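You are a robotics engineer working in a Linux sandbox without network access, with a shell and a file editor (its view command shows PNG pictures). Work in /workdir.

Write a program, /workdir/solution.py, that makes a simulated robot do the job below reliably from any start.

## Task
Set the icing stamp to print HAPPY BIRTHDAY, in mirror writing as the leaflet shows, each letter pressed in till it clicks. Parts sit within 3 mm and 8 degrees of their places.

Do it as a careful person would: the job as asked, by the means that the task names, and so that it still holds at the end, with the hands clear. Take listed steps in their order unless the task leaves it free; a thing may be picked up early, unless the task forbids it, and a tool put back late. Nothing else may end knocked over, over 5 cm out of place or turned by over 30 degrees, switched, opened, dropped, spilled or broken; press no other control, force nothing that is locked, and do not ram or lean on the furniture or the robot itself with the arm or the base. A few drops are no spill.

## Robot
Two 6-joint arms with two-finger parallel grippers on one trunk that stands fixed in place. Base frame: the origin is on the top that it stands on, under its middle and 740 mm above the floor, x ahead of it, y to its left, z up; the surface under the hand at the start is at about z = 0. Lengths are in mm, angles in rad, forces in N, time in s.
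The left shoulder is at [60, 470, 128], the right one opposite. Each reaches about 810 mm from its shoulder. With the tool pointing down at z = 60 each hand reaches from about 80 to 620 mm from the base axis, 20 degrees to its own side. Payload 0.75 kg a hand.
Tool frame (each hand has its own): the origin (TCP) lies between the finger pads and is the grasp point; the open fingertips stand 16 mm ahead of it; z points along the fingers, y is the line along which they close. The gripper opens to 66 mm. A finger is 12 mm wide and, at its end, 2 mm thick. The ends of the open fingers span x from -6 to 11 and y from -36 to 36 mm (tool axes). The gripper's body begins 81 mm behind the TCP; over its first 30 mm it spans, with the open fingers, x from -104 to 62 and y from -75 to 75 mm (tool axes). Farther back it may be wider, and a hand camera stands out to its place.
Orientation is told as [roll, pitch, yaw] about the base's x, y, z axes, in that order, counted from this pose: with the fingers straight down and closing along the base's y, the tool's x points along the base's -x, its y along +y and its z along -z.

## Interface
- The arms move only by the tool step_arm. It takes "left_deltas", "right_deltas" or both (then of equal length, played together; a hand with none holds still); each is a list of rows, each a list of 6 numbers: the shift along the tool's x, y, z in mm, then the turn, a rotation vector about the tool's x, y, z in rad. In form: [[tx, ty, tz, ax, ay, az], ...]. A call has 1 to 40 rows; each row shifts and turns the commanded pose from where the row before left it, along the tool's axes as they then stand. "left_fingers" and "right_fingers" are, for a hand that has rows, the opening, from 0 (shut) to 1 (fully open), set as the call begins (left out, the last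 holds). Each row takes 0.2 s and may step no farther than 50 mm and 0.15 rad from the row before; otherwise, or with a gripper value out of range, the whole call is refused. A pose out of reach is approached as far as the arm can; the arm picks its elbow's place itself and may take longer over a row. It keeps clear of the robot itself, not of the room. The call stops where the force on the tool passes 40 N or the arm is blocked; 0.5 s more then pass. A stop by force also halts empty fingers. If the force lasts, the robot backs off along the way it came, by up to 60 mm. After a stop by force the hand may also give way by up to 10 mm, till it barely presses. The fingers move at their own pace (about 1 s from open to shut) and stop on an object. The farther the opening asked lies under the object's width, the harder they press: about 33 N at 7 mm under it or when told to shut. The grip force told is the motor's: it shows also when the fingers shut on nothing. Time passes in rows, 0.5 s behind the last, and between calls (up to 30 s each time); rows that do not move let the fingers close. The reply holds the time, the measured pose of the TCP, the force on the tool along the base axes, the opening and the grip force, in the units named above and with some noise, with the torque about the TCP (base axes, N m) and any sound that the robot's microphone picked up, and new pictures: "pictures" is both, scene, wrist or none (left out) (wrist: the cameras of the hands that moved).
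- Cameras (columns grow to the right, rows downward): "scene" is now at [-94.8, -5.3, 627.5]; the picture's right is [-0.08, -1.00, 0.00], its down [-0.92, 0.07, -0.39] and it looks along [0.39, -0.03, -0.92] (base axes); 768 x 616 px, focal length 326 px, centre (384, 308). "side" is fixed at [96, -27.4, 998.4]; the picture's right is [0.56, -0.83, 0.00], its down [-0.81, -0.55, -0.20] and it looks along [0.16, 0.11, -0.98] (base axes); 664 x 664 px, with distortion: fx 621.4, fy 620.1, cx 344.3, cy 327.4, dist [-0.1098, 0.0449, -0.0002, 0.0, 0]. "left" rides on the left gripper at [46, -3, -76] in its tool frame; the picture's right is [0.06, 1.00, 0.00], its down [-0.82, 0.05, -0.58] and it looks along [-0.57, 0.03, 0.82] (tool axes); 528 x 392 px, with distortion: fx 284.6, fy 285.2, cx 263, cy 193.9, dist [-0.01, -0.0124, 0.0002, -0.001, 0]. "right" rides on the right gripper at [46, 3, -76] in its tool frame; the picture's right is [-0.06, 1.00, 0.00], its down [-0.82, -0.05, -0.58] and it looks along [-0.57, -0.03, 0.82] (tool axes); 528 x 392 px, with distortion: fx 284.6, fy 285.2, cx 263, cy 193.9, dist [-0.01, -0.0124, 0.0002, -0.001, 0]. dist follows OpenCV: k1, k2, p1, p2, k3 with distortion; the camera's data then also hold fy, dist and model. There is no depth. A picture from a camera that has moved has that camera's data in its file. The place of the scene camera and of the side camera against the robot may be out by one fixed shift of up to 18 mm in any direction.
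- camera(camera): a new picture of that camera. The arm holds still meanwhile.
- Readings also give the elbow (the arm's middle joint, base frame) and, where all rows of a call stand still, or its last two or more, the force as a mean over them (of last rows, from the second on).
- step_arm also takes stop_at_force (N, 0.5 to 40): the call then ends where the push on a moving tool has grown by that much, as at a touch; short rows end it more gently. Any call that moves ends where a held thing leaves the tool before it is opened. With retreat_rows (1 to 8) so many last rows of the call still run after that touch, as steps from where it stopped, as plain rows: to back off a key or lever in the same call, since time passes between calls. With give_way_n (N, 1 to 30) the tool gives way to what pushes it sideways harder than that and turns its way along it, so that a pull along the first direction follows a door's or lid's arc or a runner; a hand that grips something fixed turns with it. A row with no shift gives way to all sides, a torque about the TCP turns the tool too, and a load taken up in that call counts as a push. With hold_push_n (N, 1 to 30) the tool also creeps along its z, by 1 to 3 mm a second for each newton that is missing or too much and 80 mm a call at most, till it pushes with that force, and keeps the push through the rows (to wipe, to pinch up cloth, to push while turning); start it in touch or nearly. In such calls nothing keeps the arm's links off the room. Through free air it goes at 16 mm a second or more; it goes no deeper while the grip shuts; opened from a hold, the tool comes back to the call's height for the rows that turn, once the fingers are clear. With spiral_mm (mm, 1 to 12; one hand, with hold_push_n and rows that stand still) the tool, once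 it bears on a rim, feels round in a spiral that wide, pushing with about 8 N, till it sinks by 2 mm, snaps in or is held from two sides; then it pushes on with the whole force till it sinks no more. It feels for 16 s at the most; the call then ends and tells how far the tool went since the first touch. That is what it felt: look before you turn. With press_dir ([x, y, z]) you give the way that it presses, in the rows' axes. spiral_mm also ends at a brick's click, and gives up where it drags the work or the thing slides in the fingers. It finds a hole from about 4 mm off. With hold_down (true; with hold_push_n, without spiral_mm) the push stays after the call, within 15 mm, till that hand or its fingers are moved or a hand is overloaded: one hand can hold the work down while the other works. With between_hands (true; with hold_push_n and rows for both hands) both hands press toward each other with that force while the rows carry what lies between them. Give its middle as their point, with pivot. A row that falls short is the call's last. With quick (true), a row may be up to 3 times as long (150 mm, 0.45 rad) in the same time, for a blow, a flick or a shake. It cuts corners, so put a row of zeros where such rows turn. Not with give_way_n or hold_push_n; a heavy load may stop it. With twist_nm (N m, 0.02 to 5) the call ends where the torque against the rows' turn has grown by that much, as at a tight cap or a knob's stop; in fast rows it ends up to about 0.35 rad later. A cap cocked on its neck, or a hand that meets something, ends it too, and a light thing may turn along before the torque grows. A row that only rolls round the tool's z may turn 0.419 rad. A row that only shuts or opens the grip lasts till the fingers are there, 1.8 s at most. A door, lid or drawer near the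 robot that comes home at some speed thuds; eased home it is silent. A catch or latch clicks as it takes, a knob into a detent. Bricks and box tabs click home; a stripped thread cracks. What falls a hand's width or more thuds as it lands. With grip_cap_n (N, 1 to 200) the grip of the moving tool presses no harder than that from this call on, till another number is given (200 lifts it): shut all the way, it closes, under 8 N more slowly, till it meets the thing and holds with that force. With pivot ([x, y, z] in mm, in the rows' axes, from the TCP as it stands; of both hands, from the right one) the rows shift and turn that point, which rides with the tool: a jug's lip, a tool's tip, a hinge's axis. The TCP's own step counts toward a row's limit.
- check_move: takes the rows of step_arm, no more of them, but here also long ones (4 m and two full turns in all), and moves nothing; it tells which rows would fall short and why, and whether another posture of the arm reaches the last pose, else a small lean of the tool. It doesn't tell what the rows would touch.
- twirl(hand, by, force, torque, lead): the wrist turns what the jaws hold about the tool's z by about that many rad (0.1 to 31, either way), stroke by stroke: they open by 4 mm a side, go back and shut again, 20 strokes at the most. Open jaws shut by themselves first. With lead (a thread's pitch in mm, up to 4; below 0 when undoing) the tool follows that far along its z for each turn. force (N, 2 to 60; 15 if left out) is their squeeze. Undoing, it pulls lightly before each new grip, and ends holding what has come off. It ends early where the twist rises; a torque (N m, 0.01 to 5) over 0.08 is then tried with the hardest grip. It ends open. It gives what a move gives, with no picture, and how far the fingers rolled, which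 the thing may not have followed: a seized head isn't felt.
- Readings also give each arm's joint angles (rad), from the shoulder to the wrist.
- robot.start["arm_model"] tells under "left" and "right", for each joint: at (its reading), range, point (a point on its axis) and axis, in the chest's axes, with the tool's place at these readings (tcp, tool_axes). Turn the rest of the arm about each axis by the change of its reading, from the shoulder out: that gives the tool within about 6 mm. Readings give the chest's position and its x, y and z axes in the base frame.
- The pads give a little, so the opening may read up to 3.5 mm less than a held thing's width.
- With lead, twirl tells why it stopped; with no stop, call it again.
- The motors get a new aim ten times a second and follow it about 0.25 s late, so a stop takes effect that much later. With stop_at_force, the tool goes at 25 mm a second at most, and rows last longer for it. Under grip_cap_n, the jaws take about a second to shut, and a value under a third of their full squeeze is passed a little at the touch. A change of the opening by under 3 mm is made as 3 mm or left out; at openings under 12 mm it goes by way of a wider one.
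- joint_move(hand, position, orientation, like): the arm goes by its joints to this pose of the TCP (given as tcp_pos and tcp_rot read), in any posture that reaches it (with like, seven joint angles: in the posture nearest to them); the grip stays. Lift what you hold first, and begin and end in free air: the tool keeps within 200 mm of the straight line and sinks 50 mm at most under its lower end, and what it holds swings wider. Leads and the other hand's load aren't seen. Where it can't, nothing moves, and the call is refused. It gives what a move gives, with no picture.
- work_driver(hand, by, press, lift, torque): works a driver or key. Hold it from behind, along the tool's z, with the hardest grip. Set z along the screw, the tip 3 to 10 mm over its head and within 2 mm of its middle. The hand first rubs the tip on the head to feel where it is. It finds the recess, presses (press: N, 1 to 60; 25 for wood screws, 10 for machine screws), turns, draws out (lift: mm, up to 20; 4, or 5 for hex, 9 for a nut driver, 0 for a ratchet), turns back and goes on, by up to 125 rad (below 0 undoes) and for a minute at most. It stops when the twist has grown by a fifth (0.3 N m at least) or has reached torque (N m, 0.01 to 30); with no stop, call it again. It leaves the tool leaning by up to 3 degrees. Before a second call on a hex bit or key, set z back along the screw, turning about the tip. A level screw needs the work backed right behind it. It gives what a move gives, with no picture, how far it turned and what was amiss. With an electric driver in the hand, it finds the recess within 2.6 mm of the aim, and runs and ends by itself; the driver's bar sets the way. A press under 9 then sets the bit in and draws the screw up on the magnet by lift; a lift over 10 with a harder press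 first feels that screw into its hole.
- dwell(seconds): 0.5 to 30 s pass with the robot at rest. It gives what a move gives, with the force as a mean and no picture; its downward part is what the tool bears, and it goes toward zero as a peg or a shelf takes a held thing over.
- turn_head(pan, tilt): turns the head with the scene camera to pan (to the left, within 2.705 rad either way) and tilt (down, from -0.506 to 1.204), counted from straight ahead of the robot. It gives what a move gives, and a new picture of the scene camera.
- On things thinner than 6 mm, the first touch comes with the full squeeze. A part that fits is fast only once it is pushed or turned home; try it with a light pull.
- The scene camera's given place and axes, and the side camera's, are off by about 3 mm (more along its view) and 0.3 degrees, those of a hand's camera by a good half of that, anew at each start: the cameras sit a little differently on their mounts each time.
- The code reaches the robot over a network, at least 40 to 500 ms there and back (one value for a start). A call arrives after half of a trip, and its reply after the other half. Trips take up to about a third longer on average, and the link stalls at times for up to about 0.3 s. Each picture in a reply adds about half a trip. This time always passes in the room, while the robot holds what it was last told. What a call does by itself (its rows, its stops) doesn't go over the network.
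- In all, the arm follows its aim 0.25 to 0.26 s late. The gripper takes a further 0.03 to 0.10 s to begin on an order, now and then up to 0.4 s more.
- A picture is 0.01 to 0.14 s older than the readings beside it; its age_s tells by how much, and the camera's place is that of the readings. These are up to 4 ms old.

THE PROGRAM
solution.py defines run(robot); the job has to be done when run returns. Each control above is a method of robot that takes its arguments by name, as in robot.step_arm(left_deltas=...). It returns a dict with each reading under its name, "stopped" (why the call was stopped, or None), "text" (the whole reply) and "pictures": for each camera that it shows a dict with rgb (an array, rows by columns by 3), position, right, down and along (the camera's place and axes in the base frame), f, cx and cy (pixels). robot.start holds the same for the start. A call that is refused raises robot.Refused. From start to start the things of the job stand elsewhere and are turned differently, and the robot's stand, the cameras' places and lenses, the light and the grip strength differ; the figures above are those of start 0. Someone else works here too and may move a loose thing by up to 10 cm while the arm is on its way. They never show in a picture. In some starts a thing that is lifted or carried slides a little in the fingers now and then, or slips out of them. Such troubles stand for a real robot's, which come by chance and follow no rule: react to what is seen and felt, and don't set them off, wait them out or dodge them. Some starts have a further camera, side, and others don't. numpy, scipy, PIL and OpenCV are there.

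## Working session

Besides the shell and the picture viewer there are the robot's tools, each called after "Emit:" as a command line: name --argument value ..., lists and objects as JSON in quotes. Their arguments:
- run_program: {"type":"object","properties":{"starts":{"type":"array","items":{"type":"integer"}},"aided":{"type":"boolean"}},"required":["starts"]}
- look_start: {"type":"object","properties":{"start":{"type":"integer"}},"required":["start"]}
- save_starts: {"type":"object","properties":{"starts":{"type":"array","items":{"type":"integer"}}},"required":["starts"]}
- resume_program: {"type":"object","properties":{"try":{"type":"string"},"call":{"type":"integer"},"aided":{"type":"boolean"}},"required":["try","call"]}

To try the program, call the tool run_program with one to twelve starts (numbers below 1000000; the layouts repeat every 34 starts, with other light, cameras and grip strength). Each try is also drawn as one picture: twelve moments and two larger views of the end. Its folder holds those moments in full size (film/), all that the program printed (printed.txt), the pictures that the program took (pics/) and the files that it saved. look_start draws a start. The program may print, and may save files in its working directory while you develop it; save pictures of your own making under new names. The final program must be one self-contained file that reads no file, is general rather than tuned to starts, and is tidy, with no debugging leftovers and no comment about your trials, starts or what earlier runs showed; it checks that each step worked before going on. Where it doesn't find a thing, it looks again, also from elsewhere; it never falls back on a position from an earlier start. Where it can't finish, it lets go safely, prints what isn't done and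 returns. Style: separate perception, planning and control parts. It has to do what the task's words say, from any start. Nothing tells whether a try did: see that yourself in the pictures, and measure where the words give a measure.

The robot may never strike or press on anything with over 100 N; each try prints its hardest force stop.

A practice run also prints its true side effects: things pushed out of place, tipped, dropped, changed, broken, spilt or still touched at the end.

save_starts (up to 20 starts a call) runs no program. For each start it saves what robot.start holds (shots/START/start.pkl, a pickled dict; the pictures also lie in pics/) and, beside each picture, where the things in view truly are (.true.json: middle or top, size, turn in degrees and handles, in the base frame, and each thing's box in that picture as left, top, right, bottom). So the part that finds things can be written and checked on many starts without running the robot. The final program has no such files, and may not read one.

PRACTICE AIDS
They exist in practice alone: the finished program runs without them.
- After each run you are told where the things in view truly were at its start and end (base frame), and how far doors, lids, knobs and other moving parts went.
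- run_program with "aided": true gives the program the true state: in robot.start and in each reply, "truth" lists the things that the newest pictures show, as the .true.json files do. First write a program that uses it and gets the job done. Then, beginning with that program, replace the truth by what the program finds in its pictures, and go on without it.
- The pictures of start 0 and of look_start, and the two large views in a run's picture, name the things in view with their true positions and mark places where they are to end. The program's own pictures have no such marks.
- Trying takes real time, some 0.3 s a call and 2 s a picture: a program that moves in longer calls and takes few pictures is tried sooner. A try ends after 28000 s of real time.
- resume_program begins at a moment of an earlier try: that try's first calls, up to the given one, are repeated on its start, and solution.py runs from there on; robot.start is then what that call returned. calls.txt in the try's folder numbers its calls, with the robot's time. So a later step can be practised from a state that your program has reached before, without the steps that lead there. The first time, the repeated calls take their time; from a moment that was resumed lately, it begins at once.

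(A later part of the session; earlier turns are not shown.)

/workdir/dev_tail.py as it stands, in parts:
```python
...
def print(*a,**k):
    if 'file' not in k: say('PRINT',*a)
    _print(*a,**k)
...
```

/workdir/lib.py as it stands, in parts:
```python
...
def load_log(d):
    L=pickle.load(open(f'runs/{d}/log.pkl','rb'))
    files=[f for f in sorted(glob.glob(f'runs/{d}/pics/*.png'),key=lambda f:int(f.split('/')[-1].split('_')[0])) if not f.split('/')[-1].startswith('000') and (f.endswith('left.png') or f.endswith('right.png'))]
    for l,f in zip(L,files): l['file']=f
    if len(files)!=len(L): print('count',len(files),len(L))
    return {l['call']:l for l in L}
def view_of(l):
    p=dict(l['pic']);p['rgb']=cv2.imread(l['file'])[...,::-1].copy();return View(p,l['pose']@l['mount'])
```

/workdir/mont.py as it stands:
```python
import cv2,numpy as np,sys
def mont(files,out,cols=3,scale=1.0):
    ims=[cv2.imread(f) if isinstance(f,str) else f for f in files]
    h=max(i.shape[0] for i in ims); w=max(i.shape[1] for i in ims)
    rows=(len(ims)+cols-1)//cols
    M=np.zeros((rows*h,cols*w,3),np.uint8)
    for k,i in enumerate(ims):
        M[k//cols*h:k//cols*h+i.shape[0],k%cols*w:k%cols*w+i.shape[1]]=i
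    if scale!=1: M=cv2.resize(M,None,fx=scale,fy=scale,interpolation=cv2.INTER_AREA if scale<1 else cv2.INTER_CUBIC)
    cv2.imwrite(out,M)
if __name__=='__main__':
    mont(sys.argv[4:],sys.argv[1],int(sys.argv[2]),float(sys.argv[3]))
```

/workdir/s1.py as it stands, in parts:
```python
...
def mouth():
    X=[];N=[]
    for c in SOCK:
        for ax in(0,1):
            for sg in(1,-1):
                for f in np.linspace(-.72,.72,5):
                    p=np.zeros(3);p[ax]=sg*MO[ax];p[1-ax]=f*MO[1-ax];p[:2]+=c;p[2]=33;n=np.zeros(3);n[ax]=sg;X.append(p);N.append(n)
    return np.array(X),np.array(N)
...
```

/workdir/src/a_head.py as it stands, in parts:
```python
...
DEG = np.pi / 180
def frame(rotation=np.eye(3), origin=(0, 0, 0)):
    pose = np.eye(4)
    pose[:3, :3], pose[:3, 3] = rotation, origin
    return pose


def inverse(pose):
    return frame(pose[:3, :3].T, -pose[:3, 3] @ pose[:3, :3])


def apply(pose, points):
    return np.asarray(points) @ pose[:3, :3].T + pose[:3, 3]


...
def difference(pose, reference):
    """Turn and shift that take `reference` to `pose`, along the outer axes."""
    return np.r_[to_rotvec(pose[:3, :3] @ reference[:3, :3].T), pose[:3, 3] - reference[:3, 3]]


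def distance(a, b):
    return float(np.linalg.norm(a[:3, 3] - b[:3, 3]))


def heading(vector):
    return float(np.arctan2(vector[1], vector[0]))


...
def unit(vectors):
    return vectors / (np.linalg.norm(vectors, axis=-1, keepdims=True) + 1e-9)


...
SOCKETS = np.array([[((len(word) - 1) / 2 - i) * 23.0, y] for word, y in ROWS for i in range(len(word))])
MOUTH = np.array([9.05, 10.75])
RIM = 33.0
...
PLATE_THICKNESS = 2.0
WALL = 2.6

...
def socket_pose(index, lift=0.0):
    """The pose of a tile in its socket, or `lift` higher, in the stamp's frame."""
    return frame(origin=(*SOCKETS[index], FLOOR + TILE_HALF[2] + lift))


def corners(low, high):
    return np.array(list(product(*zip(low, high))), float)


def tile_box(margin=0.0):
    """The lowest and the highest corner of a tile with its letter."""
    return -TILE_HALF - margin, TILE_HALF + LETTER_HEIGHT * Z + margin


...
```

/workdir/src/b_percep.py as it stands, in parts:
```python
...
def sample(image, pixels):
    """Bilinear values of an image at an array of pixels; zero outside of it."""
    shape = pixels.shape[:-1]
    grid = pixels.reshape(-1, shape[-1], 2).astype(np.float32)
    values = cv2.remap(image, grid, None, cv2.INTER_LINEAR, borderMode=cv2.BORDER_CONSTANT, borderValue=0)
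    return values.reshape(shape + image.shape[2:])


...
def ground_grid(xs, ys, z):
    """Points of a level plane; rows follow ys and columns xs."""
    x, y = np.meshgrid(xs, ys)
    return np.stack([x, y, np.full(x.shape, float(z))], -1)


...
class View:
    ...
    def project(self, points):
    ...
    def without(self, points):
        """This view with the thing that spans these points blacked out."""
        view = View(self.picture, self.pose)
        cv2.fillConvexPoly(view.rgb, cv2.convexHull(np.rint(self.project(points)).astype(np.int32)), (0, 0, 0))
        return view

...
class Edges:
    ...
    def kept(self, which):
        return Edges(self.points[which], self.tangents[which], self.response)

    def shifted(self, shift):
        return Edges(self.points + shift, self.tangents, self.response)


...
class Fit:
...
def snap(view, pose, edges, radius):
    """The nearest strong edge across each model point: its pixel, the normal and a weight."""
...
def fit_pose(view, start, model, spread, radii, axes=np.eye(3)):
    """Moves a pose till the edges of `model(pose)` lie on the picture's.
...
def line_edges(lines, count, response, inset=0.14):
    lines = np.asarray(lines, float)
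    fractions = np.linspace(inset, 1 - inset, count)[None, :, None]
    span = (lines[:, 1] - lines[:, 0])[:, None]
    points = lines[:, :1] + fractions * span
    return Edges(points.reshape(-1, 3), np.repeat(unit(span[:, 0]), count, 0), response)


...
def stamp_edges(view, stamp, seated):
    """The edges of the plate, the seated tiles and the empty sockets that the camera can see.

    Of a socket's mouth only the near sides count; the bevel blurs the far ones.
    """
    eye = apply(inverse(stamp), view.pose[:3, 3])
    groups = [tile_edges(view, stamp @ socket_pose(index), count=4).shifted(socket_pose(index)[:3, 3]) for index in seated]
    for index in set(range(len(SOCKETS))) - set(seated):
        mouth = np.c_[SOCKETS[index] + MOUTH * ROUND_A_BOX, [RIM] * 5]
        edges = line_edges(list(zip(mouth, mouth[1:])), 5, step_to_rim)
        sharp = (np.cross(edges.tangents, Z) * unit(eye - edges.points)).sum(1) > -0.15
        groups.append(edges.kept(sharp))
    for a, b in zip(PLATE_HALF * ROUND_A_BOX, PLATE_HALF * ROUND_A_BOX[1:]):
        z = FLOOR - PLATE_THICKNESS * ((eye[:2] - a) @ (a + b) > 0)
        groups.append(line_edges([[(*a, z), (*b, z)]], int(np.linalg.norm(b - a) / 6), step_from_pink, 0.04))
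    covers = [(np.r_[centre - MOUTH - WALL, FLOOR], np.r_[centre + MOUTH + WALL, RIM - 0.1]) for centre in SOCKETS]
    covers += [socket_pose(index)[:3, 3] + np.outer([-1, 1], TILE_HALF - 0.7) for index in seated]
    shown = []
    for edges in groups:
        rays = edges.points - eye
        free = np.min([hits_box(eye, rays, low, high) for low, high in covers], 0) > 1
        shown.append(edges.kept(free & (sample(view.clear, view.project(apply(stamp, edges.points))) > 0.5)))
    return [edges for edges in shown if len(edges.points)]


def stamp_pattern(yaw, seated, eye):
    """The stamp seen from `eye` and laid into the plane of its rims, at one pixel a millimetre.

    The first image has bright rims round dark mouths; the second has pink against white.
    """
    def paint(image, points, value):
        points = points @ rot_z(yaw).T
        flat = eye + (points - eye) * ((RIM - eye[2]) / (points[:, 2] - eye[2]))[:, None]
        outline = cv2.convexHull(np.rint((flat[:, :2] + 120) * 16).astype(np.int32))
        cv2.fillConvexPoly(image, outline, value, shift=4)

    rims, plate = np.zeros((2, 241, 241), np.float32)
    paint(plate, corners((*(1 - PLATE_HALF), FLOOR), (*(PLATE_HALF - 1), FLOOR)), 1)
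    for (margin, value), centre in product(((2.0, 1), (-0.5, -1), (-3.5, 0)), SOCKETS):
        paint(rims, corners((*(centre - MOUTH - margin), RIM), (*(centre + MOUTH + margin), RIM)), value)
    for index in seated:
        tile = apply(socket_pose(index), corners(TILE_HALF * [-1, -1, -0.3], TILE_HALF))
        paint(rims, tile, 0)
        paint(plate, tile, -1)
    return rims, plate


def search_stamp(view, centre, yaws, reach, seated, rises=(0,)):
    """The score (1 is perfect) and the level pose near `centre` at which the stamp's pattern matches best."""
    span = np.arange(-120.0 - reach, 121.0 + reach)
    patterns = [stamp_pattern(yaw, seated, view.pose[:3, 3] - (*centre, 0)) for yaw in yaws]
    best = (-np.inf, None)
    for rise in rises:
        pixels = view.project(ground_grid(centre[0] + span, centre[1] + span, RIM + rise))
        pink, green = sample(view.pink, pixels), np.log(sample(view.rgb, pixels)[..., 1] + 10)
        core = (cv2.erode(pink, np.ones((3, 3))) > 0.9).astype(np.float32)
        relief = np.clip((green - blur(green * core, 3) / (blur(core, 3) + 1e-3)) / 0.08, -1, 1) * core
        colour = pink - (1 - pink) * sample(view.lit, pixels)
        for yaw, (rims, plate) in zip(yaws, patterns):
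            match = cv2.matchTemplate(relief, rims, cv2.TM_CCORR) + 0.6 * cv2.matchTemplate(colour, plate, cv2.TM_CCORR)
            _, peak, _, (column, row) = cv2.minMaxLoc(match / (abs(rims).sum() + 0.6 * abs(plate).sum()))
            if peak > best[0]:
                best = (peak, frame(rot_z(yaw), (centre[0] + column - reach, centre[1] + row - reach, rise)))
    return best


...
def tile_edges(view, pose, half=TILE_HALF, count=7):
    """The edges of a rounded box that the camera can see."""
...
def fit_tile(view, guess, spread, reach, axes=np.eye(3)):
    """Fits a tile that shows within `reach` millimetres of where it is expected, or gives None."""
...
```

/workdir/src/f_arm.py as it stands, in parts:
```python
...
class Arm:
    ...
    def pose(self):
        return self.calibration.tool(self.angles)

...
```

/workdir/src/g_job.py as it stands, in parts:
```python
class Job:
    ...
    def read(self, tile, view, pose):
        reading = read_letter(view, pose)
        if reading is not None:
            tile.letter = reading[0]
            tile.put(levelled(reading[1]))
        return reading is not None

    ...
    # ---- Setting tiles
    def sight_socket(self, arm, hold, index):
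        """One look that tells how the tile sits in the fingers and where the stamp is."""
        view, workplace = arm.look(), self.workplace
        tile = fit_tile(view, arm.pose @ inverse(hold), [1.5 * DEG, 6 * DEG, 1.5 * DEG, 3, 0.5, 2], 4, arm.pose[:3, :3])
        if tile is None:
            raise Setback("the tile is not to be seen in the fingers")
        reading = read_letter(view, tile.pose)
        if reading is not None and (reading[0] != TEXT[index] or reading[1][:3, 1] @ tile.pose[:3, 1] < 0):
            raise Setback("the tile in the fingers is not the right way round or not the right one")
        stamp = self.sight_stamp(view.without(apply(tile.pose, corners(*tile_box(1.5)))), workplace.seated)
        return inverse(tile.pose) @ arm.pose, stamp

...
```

```bash
cd /workdir && cat > g5.py <<'E'
exec(open('lib.py').read())
ims=[]
for a in sys.argv[1:]:
    d,c=a.split(':');L=load_log(d);l=L[int(c)];v=view_of(l)
    for k,g,r in l['fits']:
        if k=='tile' and r is not None: v=v.without(apply(r,corners(*tile_box(1.5))))
    S=l['stamp'];sc,g=search_stamp(v,S[:2,3],heading(S[:3,0])+np.arange(-6,6.1,2)*DEG,110,l['seated'])
    groups=[e.shifted(-RIM*Z) for e in stamp_edges(v,g,l['seated'])]
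    f=fit_pose(v,g@frame(origin=RIM*Z),lambda _:groups,[0.3*DEG,0.3*DEG,2*DEG,3,3,2],(5,4,3,2,1.5))
    print(a,round(sc,2),g[:2,3]-S[:2,3],f.matched,f.expected,difference(f.pose,g@frame(origin=RIM*Z))*[57,57,57,1,1,1])
    im=cv2.resize(cv2.imread(l['file']),None,fx=2,fy=2,interpolation=cv2.INTER_CUBIC)
    for e in groups:
        fo,n,w=snap(v,f.pose,e,1.5)
        for p,q,k in zip(v.project(apply(f.pose,e.points)),fo,w): cv2.circle(im,tuple(map(int,(p*2+.5).round())),2,(0,255,0) if k>0 and np.linalg.norm(p-q)<.9 else (255,0,0),-1)
    ims.append(im[:600,170:890])
mont(ims,'v/a.png',2,1)
E
rm -f v/a.png; python g5.py 012_start4:555 012_start22:621 012_start3:133 012_start29:390
```

```text
012_start4:555 0.21 [-42. -15.] 19 133 [0.04 0.18 1.28 0.46 0.24 0.86]
012_start22:621 0.21 [ 19. -64.] 11 116 [-0.05 -0.    0.57  0.56 -1.02 -2.8 ]
012_start3:133 0.25 [0. 1.] 50 89 [-0.59 -0.21  0.02 -0.75 -0.42 -0.06]
012_start29:390 0.2 [0. 1.] 36 61 [-0.23  0.35 -0.1   0.27  0.05  1.36]
```

View /workdir/v/a.png

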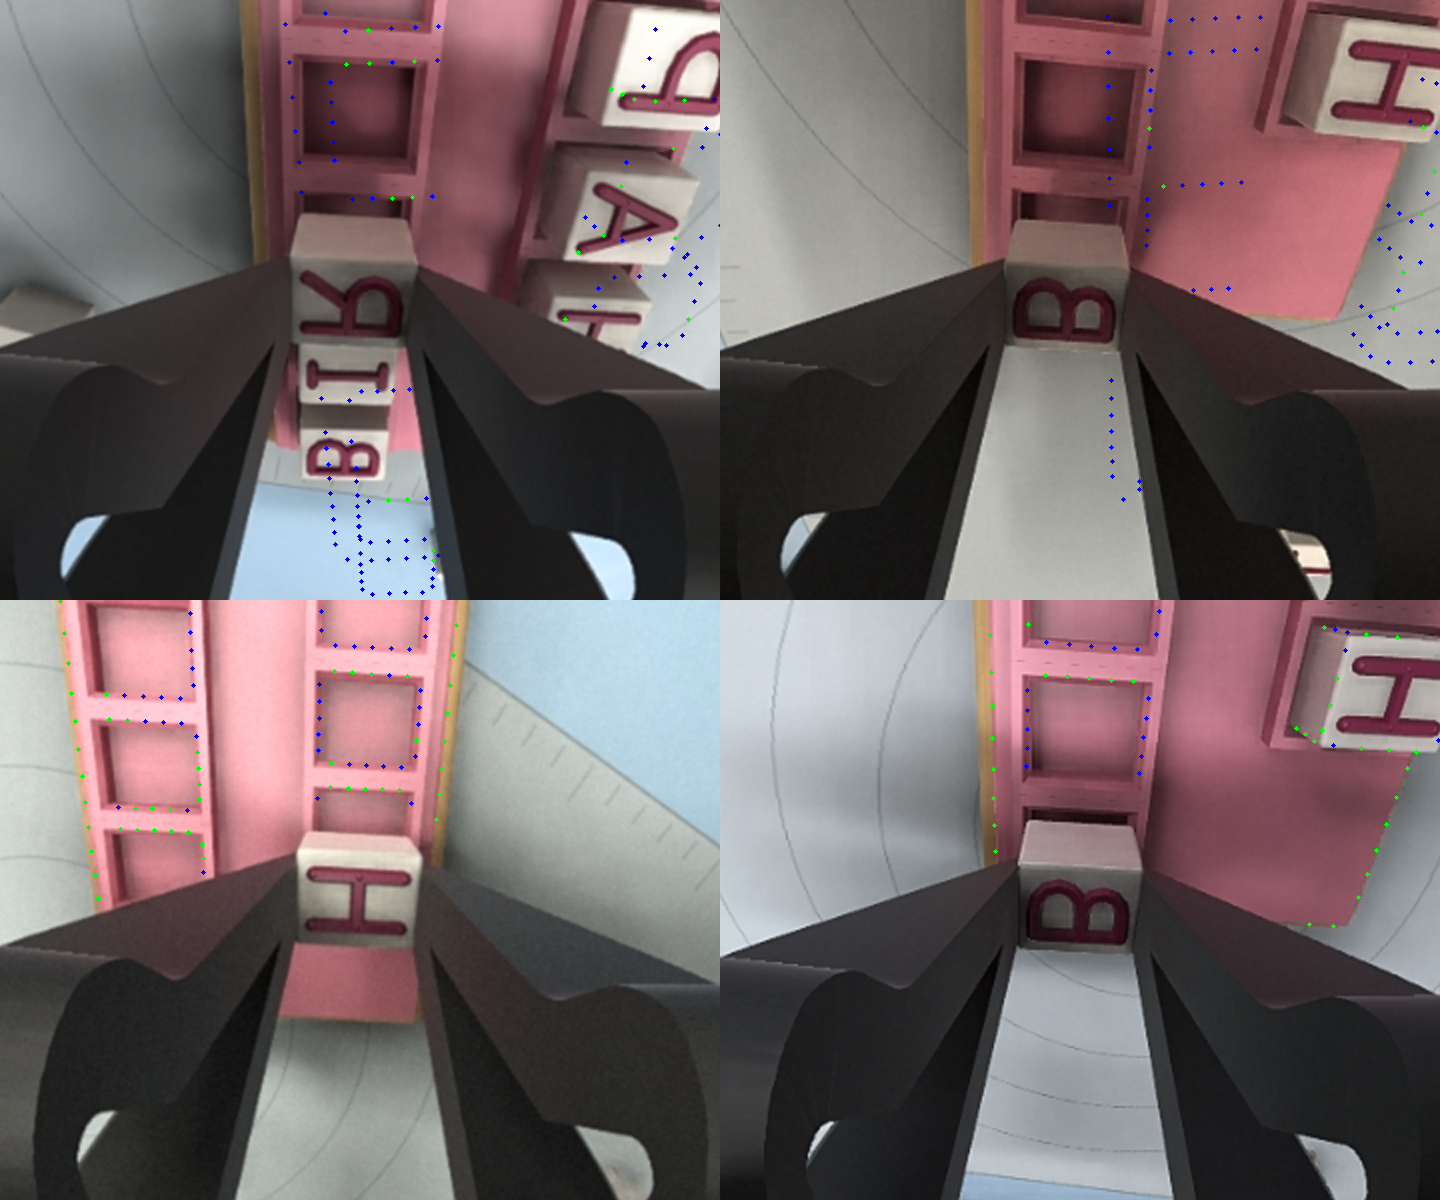

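```bash
cd /workdir && rm -f v/a.png; python - <<'E'
exec(open('lib.py').read())
ims=[]
for d in ('012_start29','012_start0','012_start4','012_start19','012_start3','012_start22'):
    L=load_log(d);ls=[l for l in L.values() if l['where']=='sight_socket' and len(l['seated'])==1 and len(l['fits'])==2 and l['fits'][1][2] is not None];l=ls[1]
    v=view_of(l);S=l['fits'][1][2];c=SOCKETS[2]
    xs=c[0]+np.arange(17,-17,-.08);ys=c[1]+np.arange(-17,17,.08)
    im=cv2.imread(l['file']);px=v.project(apply(S,ground_grid(xs,ys,RIM))).astype(np.float32)
    g=cv2.remap(im,px,None,cv2.INTER_CUBIC);g=np.clip((g.astype(float)-40)*1.5,0,255).astype(np.uint8)
    for a in (-1,1):
        for b in (-1,1): cv2.circle(g,(int(212.5+a*9.05/.08),int(212.5+b*10.75/.08)),2,(0,255,0),-1)
    e=apply(inverse(S),v.pose[:3,3])-[*c,RIM];cv2.putText(g,f'{-e[0]:.0f} {e[1]:.0f} {e[2]:.0f}',(5,15),0,.5,(0,0,0));ims.append(g)
mont(ims,'v/a.png',3,1)
E
```

```text
(no output)
```

View /workdir/v/a.png

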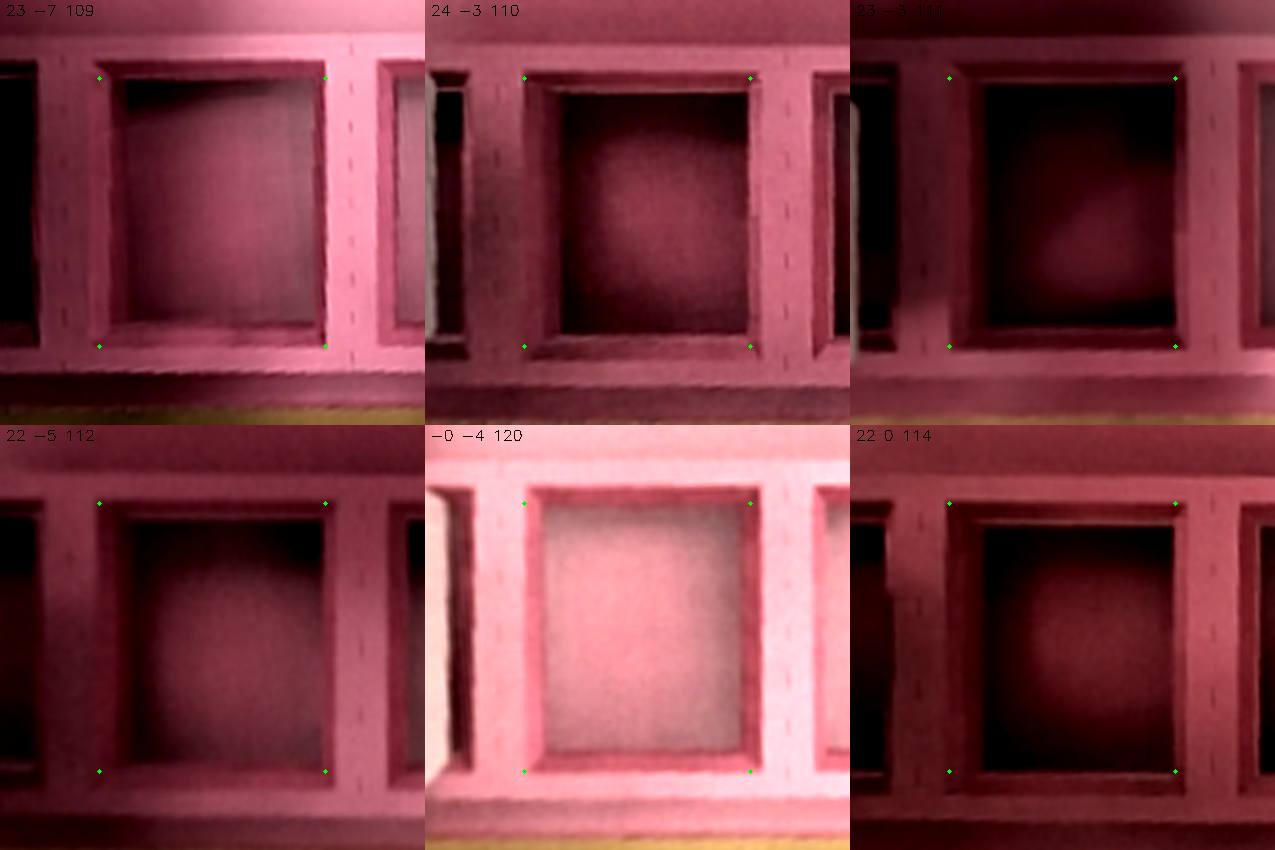

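```bash
cd /workdir && python - <<'E'
p='src/a_head.py';s=open(p).read()
s=s.replace("MOUTH = np.array([9.05, 10.75])","MOUTH = np.array([9.4, 11.4])").replace("WALL = 2.6","WALL = 2.0")
open(p,'w').write(s)
p='src/b_percep.py';s=open(p).read()
s=s.replace('''        edges = line_edges(list(zip(mouth, mouth[1:])), 5, step_to_rim)
        sharp = (np.cross(edges.tangents, Z) * unit(eye - edges.points)).sum(1) > -0.15
        groups.append(edges.kept(sharp))
''','''        groups.append(line_edges(list(zip(mouth, mouth[1:])), 5, step_to_rim))
''')
s=s.replace('''    """The edges of the plate, the seated tiles and the empty sockets that the camera can see.

    Of a socket's mouth only the near sides count; the bevel blurs the far ones.
    """''','''    """The edges of the plate, the seated tiles and the empty sockets that the camera can see."""''')
s=s.replace("paint(plate, tile, -1)","paint(plate, tile, 0)").replace("((2.0, 1), (-0.5, -1), (-3.5, 0))","((1.5, 1), (-0.5, -1), (-3.5, 0))").replace("abs(plate).sum()","plate.sum()")
s=s.replace("the second has pink against white","the second is the pink area")
open(p,'w').write(s)
E
cat > g6.py <<'E'
exec(open('lib.py').read())
orig=stamp_edges
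def outer(v,s,se):
    eye=apply(inverse(s),v.pose[:3,3]);gs=[]
    for i in set(range(13))-set(se):
        c=SOCKETS[i];h=MOUTH+[0,WALL]
        gs.append(line_edges([[(c[0]-h[0],c[1]+h[1],RIM),(c[0]+h[0],c[1]+h[1],RIM)],[(c[0]+h[0],c[1]-h[1],RIM),(c[0]-h[0],c[1]-h[1],RIM)]],4,step_to_rim))
    gs=[e.kept(sample(v.clear,v.project(apply(s,e.points)))>.5) for e in gs]
    return [e for e in gs if len(e.points)]
data=[]
for d in sorted(glob.glob('runs/012_*')):
    L=load_log(d[5:])
    for c,l in L.items():
        if l['where']=='insert' and 1<=len(l['seated'])<=11 and l['fits'] and l['fits'][-1][2] is not None: data.append((d,c,l))
data=data[::2];print(len(data))
R={}
for d,c,l in data:
    v=view_of(l);S=l['stamp'];se=l['seated'];sc,g=search_stamp(v,S[:2,3],heading(S[:3,0])+np.arange(-6,6.1,2)*DEG,110,se)
    if distance(g,S)>8: print('far',d,c,distance(g,S))
    t=fit_tile(v,l['fits'][-1][2]@socket_pose(se[-1]),[.005,.005,.01,2,2,2],1)
    for var in ('all','outer','mouth','plate','all+t'):
        def stamp_edges(v,s,se):
            g=orig(v,s,se)
            if var=='all+t': return g
            g=[e for e in g if e.response is not any_step]
            if var=='mouth': return [e for e in g if e.response is step_to_rim]
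            if var=='plate': return [e for e in g if e.response is step_from_pink]
            return g+(outer(v,s,se) if var=='outer' else [])
        groups=[e.shifted(-RIM*Z) for e in stamp_edges(v,g,se)]
        if not groups or t is None: continue
        f=fit_pose(v,g@frame(origin=RIM*Z),lambda _:groups,[0.3*DEG,0.3*DEG,2*DEG,3,3,2],(5,4,3,2,1.5))
        e=(inverse(f.pose@frame(origin=-RIM*Z)@socket_pose(se[-1]))@t.pose)[:3,3]
        R.setdefault(var,[]).append([*e,f.share,f.matched])
for k,r in R.items(): r=np.array(r);print(k,len(r),'mean',r.mean(0),'std',r.std(0),'max',abs(r[:,:3]).max(0),'minshare',r[:,3].min().round(2))
E
python g6.py
```

```text
36
all 36 mean [ 0.02  0.02  1.33  0.87 77.67] std [ 0.45  0.13  0.42  0.07 25.27] max [2.23 0.36 2.14] minshare 0.74
outer 36 mean [ 0.05 -0.03  1.26  0.87 96.69] std [ 0.45  0.11  0.36  0.07 33.  ] max [2.23 0.39 1.89] minshare 0.75
mouth 36 mean [-0.05  0.02  1.24  0.83 44.47] std [ 0.62  0.35  1.78  0.1  19.95] max [2.5  1.13 9.76] minshare 0.57
plate 36 mean [-0.14 -0.01  1.79  0.98 35.42] std [ 0.53  0.09  0.46  0.03 10.02] max [1.55 0.22 2.63] minshare 0.85
all+t 36 mean [  0.03  -0.02   0.82   0.84 125.92] std [ 0.45  0.06  0.4   0.06 26.7 ] max [2.42 0.17 1.72] minshare 0.67
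```

```bash
cd /workdir && sed -i 's/^TILE_ROUND = .*/TILE_ROUND = 0.35/' src/a_head.py && sed -i "s/        R.setdefault(var/        if var=='all+t' and abs(e[0])>.7: print(d,c,e,t.share)\n        R.setdefault(var/" g6.py && python g6.py; grep -v settle runs/012_start9/trace.txt | grep -B7 -A3 -m4 "PRINT Trying again: a tile is not" | cut -c1-170 | tail -42
```

```text
36
runs/012_start3 512 [ 2.5   0.02 -0.04] 0.7755102040816326
all 36 mean [ 0.18  0.02  0.87  0.87 77.67] std [ 0.43  0.14  0.41  0.07 25.27] max [2.35 0.33 1.73] minshare 0.74
outer 36 mean [ 0.2  -0.03  0.8   0.87 96.69] std [ 0.43  0.11  0.35  0.07 33.  ] max [2.36 0.36 1.43] minshare 0.75
mouth 36 mean [ 0.1   0.02  0.78  0.83 44.47] std [ 0.63  0.36  1.82  0.1  19.95] max [2.62 1.14 9.67] minshare 0.57
plate 36 mean [ 0.02 -0.01  1.33  0.98 35.42] std [ 0.53  0.1   0.46  0.03 10.02] max [1.35 0.22 2.39] minshare 0.85
all+t 36 mean [  0.18  -0.02   0.38   0.84 125.58] std [ 0.44  0.07  0.41  0.06 26.52] max [2.5  0.18 1.47] minshare 0.69
[450]    read B
[453]    inspect rest (21, 28) [ -7.4 -11.9   9.5]
[453]    evidence [-8.8 -8.2 -9.  -9.9]
[455]    inspect tile (55, 63) [ 0.2 -0.3  0.3 -1.6  0.7  2.6]
[455]    evidence [ -5.5  -2.  -24.  -39.7]
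[455] move [544.4 -51. ] None ('left', 21.5, 's', array([370.,  54.]))
[458]    take tile None 
[458] PRINT Trying again: a tile is not where it was.
[460]    overview stamp (271, 281) [ 0.2 -0.1 -0.   0.1  0.   0.5]
[460] spots 13 [[582.0, -97.0], [544.0, -51.0], [526.0, 479.0]] [(556.0, np.float64(-494.0), np.float64(-308.0)), (556.0, np.float64(-264.0), np.float64(-198.0)), (554.0,
[463]    inspect rest (28, 35) [2.3 1.3 8.3]
[463]    evidence [ -7.8 -11.4 -13.7  -8.5]
[465]    inspect tile (46, 49) [ 1.5 -1.7  1.5 -1.2 -2.1  3.6]
[465]    evidence [ -1.7  -7.6 -41.5 -16. ]
[465] move [545.6 -51.8] None ('left', 20.7, 's', array([352.,  36.]))
[468]    take tile None 
[468] PRINT Trying again: a tile is not where it was.
[470]    overview stamp (268, 281) [ 0.2 -0.1 -0.2  0.1 -0.1  0.6]
[470] spots 14 [[582.0, -97.0], [546.0, -52.0], [526.0, 479.0], [-24.0, 37.0]] [(556.0, np.float64(-494.0), np.float64(-308.0)), (556.0, np.float64(-264.0), np.float64(-1
[473]    inspect rest None 
--
[477] spots 13 [[582.0, -97.0], [546.0, -52.0], [526.0, 479.0]] [(556.0, np.float64(-494.0), np.float64(-308.0)), (556.0, np.float64(-264.0), np.float64(-198.0)), (554.0,
[480]    inspect rest (26, 35) [0.9 1.8 8.5]
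[480]    evidence [ -7.9 -12.2 -13.8  -8.2]
[482]    inspect tile (45, 49) [ 1.6 -1.2  1.1 -0.2 -1.4  2.9]
[482]    evidence [ -1.7  -7.6 -41.4 -16. ]
[482] move [546.2 -51.3] None ('left', 19.8, 's', array([352.,  36.]))
[485]    take tile None 
[485] PRINT Trying again: a tile is not where it was.
[487]    overview stamp (268, 281) [ 0.2 -0.1 -0.  -6.8 -3.  14.1]
[487] spots 13 [[582.0, -97.0], [546.0, -51.0], [526.0, 479.0]] [(556.0, np.float64(-494.0), np.float64(-308.0)), (556.0, np.float64(-264.0), np.float64(-198.0)), (554.0,
[490]    inspect rest (25, 35) [0.  0.2 9. ]
[490]    evidence [ -8.1 -14.2 -12.7  -7.7]
[492]    inspect tile (46, 49) [ 1.1 -0.6 -0.7 -0.2 -0.6  2.4]
[492]    evidence [ -2.2  -8.  -40.8 -15.9]
[492] move [546.1 -51.7] None ('left', 20.0, 's', array([352.,  36.]))
[495]    take tile None 
[495] PRINT Trying again: a tile is not where it was.
[497]    overview stamp (269, 281) [ 0.2 -0.1  0.   0.2 -0.   0.5]
[497] spots 13 [[582.0, -97.0], [546.0, -52.0], [526.0, 479.0]] [(556.0, np.float64(-494.0), np.float64(-308.0)), (556.0, np.float64(-264.0), np.float64(-198.0)), (554.0,
[500]    inspect rest (20, 28) [ 1.7 -0.8 12.2]
```

```bash
cd /workdir && grep -E "calibrate|overview" runs/012_start9/trace.txt | head -42 | cut -c1-120; cat > show.py <<'E'
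exec(open('lib.py').read())
ims=[]
for a in sys.argv[1:]:
    d,cs=a.split(':');L=load_log(d)
    for c in cs.split(','):
        l=L[int(c)];v=view_of(l);im=cv2.resize(cv2.imread(l['file']),None,fx=1.5,fy=1.5,interpolation=cv2.INTER_CUBIC)
        for k,g,r in l['fits']:
            P=r if r is not None else g
            if P.ndim==1: pts=np.r_[P[:2],10][None]
            elif k=='stamp': pts=apply(P,np.vstack([e.points for e in stamp_edges(v,P,l['seated'])]))
            else: pts=apply(P,tile_edges(v,P).points)
            for p in v.project(pts): cv2.circle(im,tuple(map(int,(p*1.5+.25).round())),1,(0,220,0) if r is not None else (255,0,0),-1)
        im=im[:420,130:660].copy();cv2.putText(im,f"{c} {l['side'][0]} {l['where']}",(3,14),0,.5,(0,0,255));ims.append(im)
mont(ims,'v/a.png',min(3,len(ims)),1)
E
rm -f v/a.png; python show.py 012_start9:480,482,485 012_start3:512
```

```text
[3]    overview stamp (210, 210) [ 0.2 -0.1  0.4  0.4  0.6 -0.5]
[5]    calibrate stamp (192, 211) [ 0.8  1.  -0.  -0.3  0.4 -0.8]
[8]    calibrate stamp (177, 212) [ 0.2 -0.2 -0.2  0.2 -0.2 -0.1]
[10]    calibrate stamp (182, 211) [-0.6  1.  -0.1 -0.4  0.4 -0.2]
[12]    calibrate stamp (171, 176) [-0.5 -0.2  0.4  0.5  0.7  1.5]
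[15]    calibrate stamp (149, 154) [ 0.9 -0.4  0.1  0.6  0.7 -0.4]
[17]    calibrate stamp (190, 194) [-0.6 -0.7  0.4  0.4 -0.6 -0.5]
[19]    calibrate stamp (209, 217) [ 0.1 -0.9  0.2 -0.6  2.2  3.3]
[21]    calibrate stamp (184, 202) [ 0.  -0.4  0.3  0.2 -0.2 -0.9]
[23]    calibrate stamp (161, 166) [-0.2 -0.2 -0.1  0.3  0.3  0.1]
[25]    calibrate stamp (154, 169) [ 0.8  0.1  0.4 -0.3  0.4  0.2]
[25] calibrated left 10 [ 0.4  0.2 -0.5  1.3 -0.5 -4.1]
[28]    calibrate stamp (164, 168) [ 1.   0.3 -0.5  0.3  1.6 -1.7]
[30]    calibrate stamp (108, 150) [ 2.  -1.3 -1.6 -0.4  1.  -0.4]
[32]    calibrate stamp (172, 178) [ 0.   0.7 -0.7 -1.5 -0.9  3.9]
[34]    calibrate stamp (174, 237) [-2.   2.3 -0.9 -2.7 -0.  -1.4]
[37]    calibrate stamp None 
[39]    calibrate stamp (137, 138) [-1.2  0.5  0.7 -1.7 -2.9  3.5]
[39] calibrated right 5 [-7.9  2.5 -5.7  3.5  4.7 -7.5]
[41]    overview stamp (248, 252) [ 0.3 -0.2  0.1 -6.1 -3.  13.2]
[42]    overview stamp (245, 252) [ 0.2 -0.1  0.2 -6.1 -2.9 13. ]
[44]    calibrate stamp (217, 228) [ 2.1  0.4 -0.1 -0.8  1.  -2. ]
[47]    calibrate stamp (162, 162) [-1.4  2.   0.2 -0.9  0.5 -0.8]
[49]    calibrate stamp (172, 185) [-0.6 -0.6  0.5  1.2  0.6  1.5]
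[51]    calibrate stamp (196, 205) [ 1.1 -1.5  0.   1.1  1.1  0. ]
[53]    calibrate stamp (246, 252) [-0.1 -0.7  0.3  0.1  0.3  0.1]
[55]    calibrate stamp (151, 151) [ 0.1 -0.7 -0.2  0.5 -0.1  0.1]
[57]    calibrate stamp (191, 194) [-0.4 -0.7  0.4  0.3  0.1 -0.1]
[59]    calibrate stamp (208, 237) [ 0.4 -0.4  0.2 -1.   0.7 -1.6]
[61]    calibrate stamp (202, 217) [-0.2 -0.7  0.1 -0.2  1.7  2.7]
[63]    calibrate stamp (241, 241) [-0.4 -0.  -0.1  1.1  1.4  1.9]
[63] calibrated left 10 [ 0.5 -0.1 -0.3  1.3 -0.6 -4. ]
[66]    calibrate stamp (163, 166) [ 0.9  0.4 -0.4  0.5  1.9 -1.6]
[68]    calibrate stamp (202, 208) [ 0.9 -1.5 -0.6  0.3  0.7  0.5]
[70]    calibrate stamp (222, 245) [ 1.3 -1.8 -0.1  0.2  1.  -1.1]
[72]    calibrate stamp (173, 178) [ 0.2 -0.7  0.1  1.3  1.1 -1.3]
[74]    calibrate stamp (179, 203) [ 1.3 -1.6 -0.4  0.7  0.4 -0.3]
[76]    calibrate stamp (175, 179) [ 0.4 -1.4 -0.2  0.2  0.6  0.2]
[76] calibrated right 6 [-1.3 -0.2 -0.4  1.2  1.3 -5.9]
[78]    overview stamp (245, 252) [ 0.2 -0.1  0.2 -6.2 -3.  13.2]
[460]    overview stamp (271, 281) [ 0.2 -0.1 -0.   0.1  0.   0.5]
[470]    overview stamp (268, 281) [ 0.2 -0.1 -0.2  0.1 -0.1  0.6]Traceback (most recent call last):
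  File "/workdir/show.py", line 10, in <module>
    elif k=='stamp': pts=apply(P,np.vstack([e.points for e in stamp_edges(v,P,l['seated'])]))
                                 ~~~~~~~~~^^^^^^^^^^^^^^^^^^^^^^^^^^^^^^^^^^^^^^^^^^^^^^^^^^
    return _nx.concatenate(arrs, 0, dtype=dtype, casting=casting)
           ~~~~~~~~~~~~~~~^^^^^^^^^^^^^^^^^^^^^^^^^^^^^^^^^^^^^^^
ValueError: need at least one array to concatenate
```

View /workdir/v/a.png

```text
The path /workdir/v/a.png does not exist. Please provide a valid path.
```

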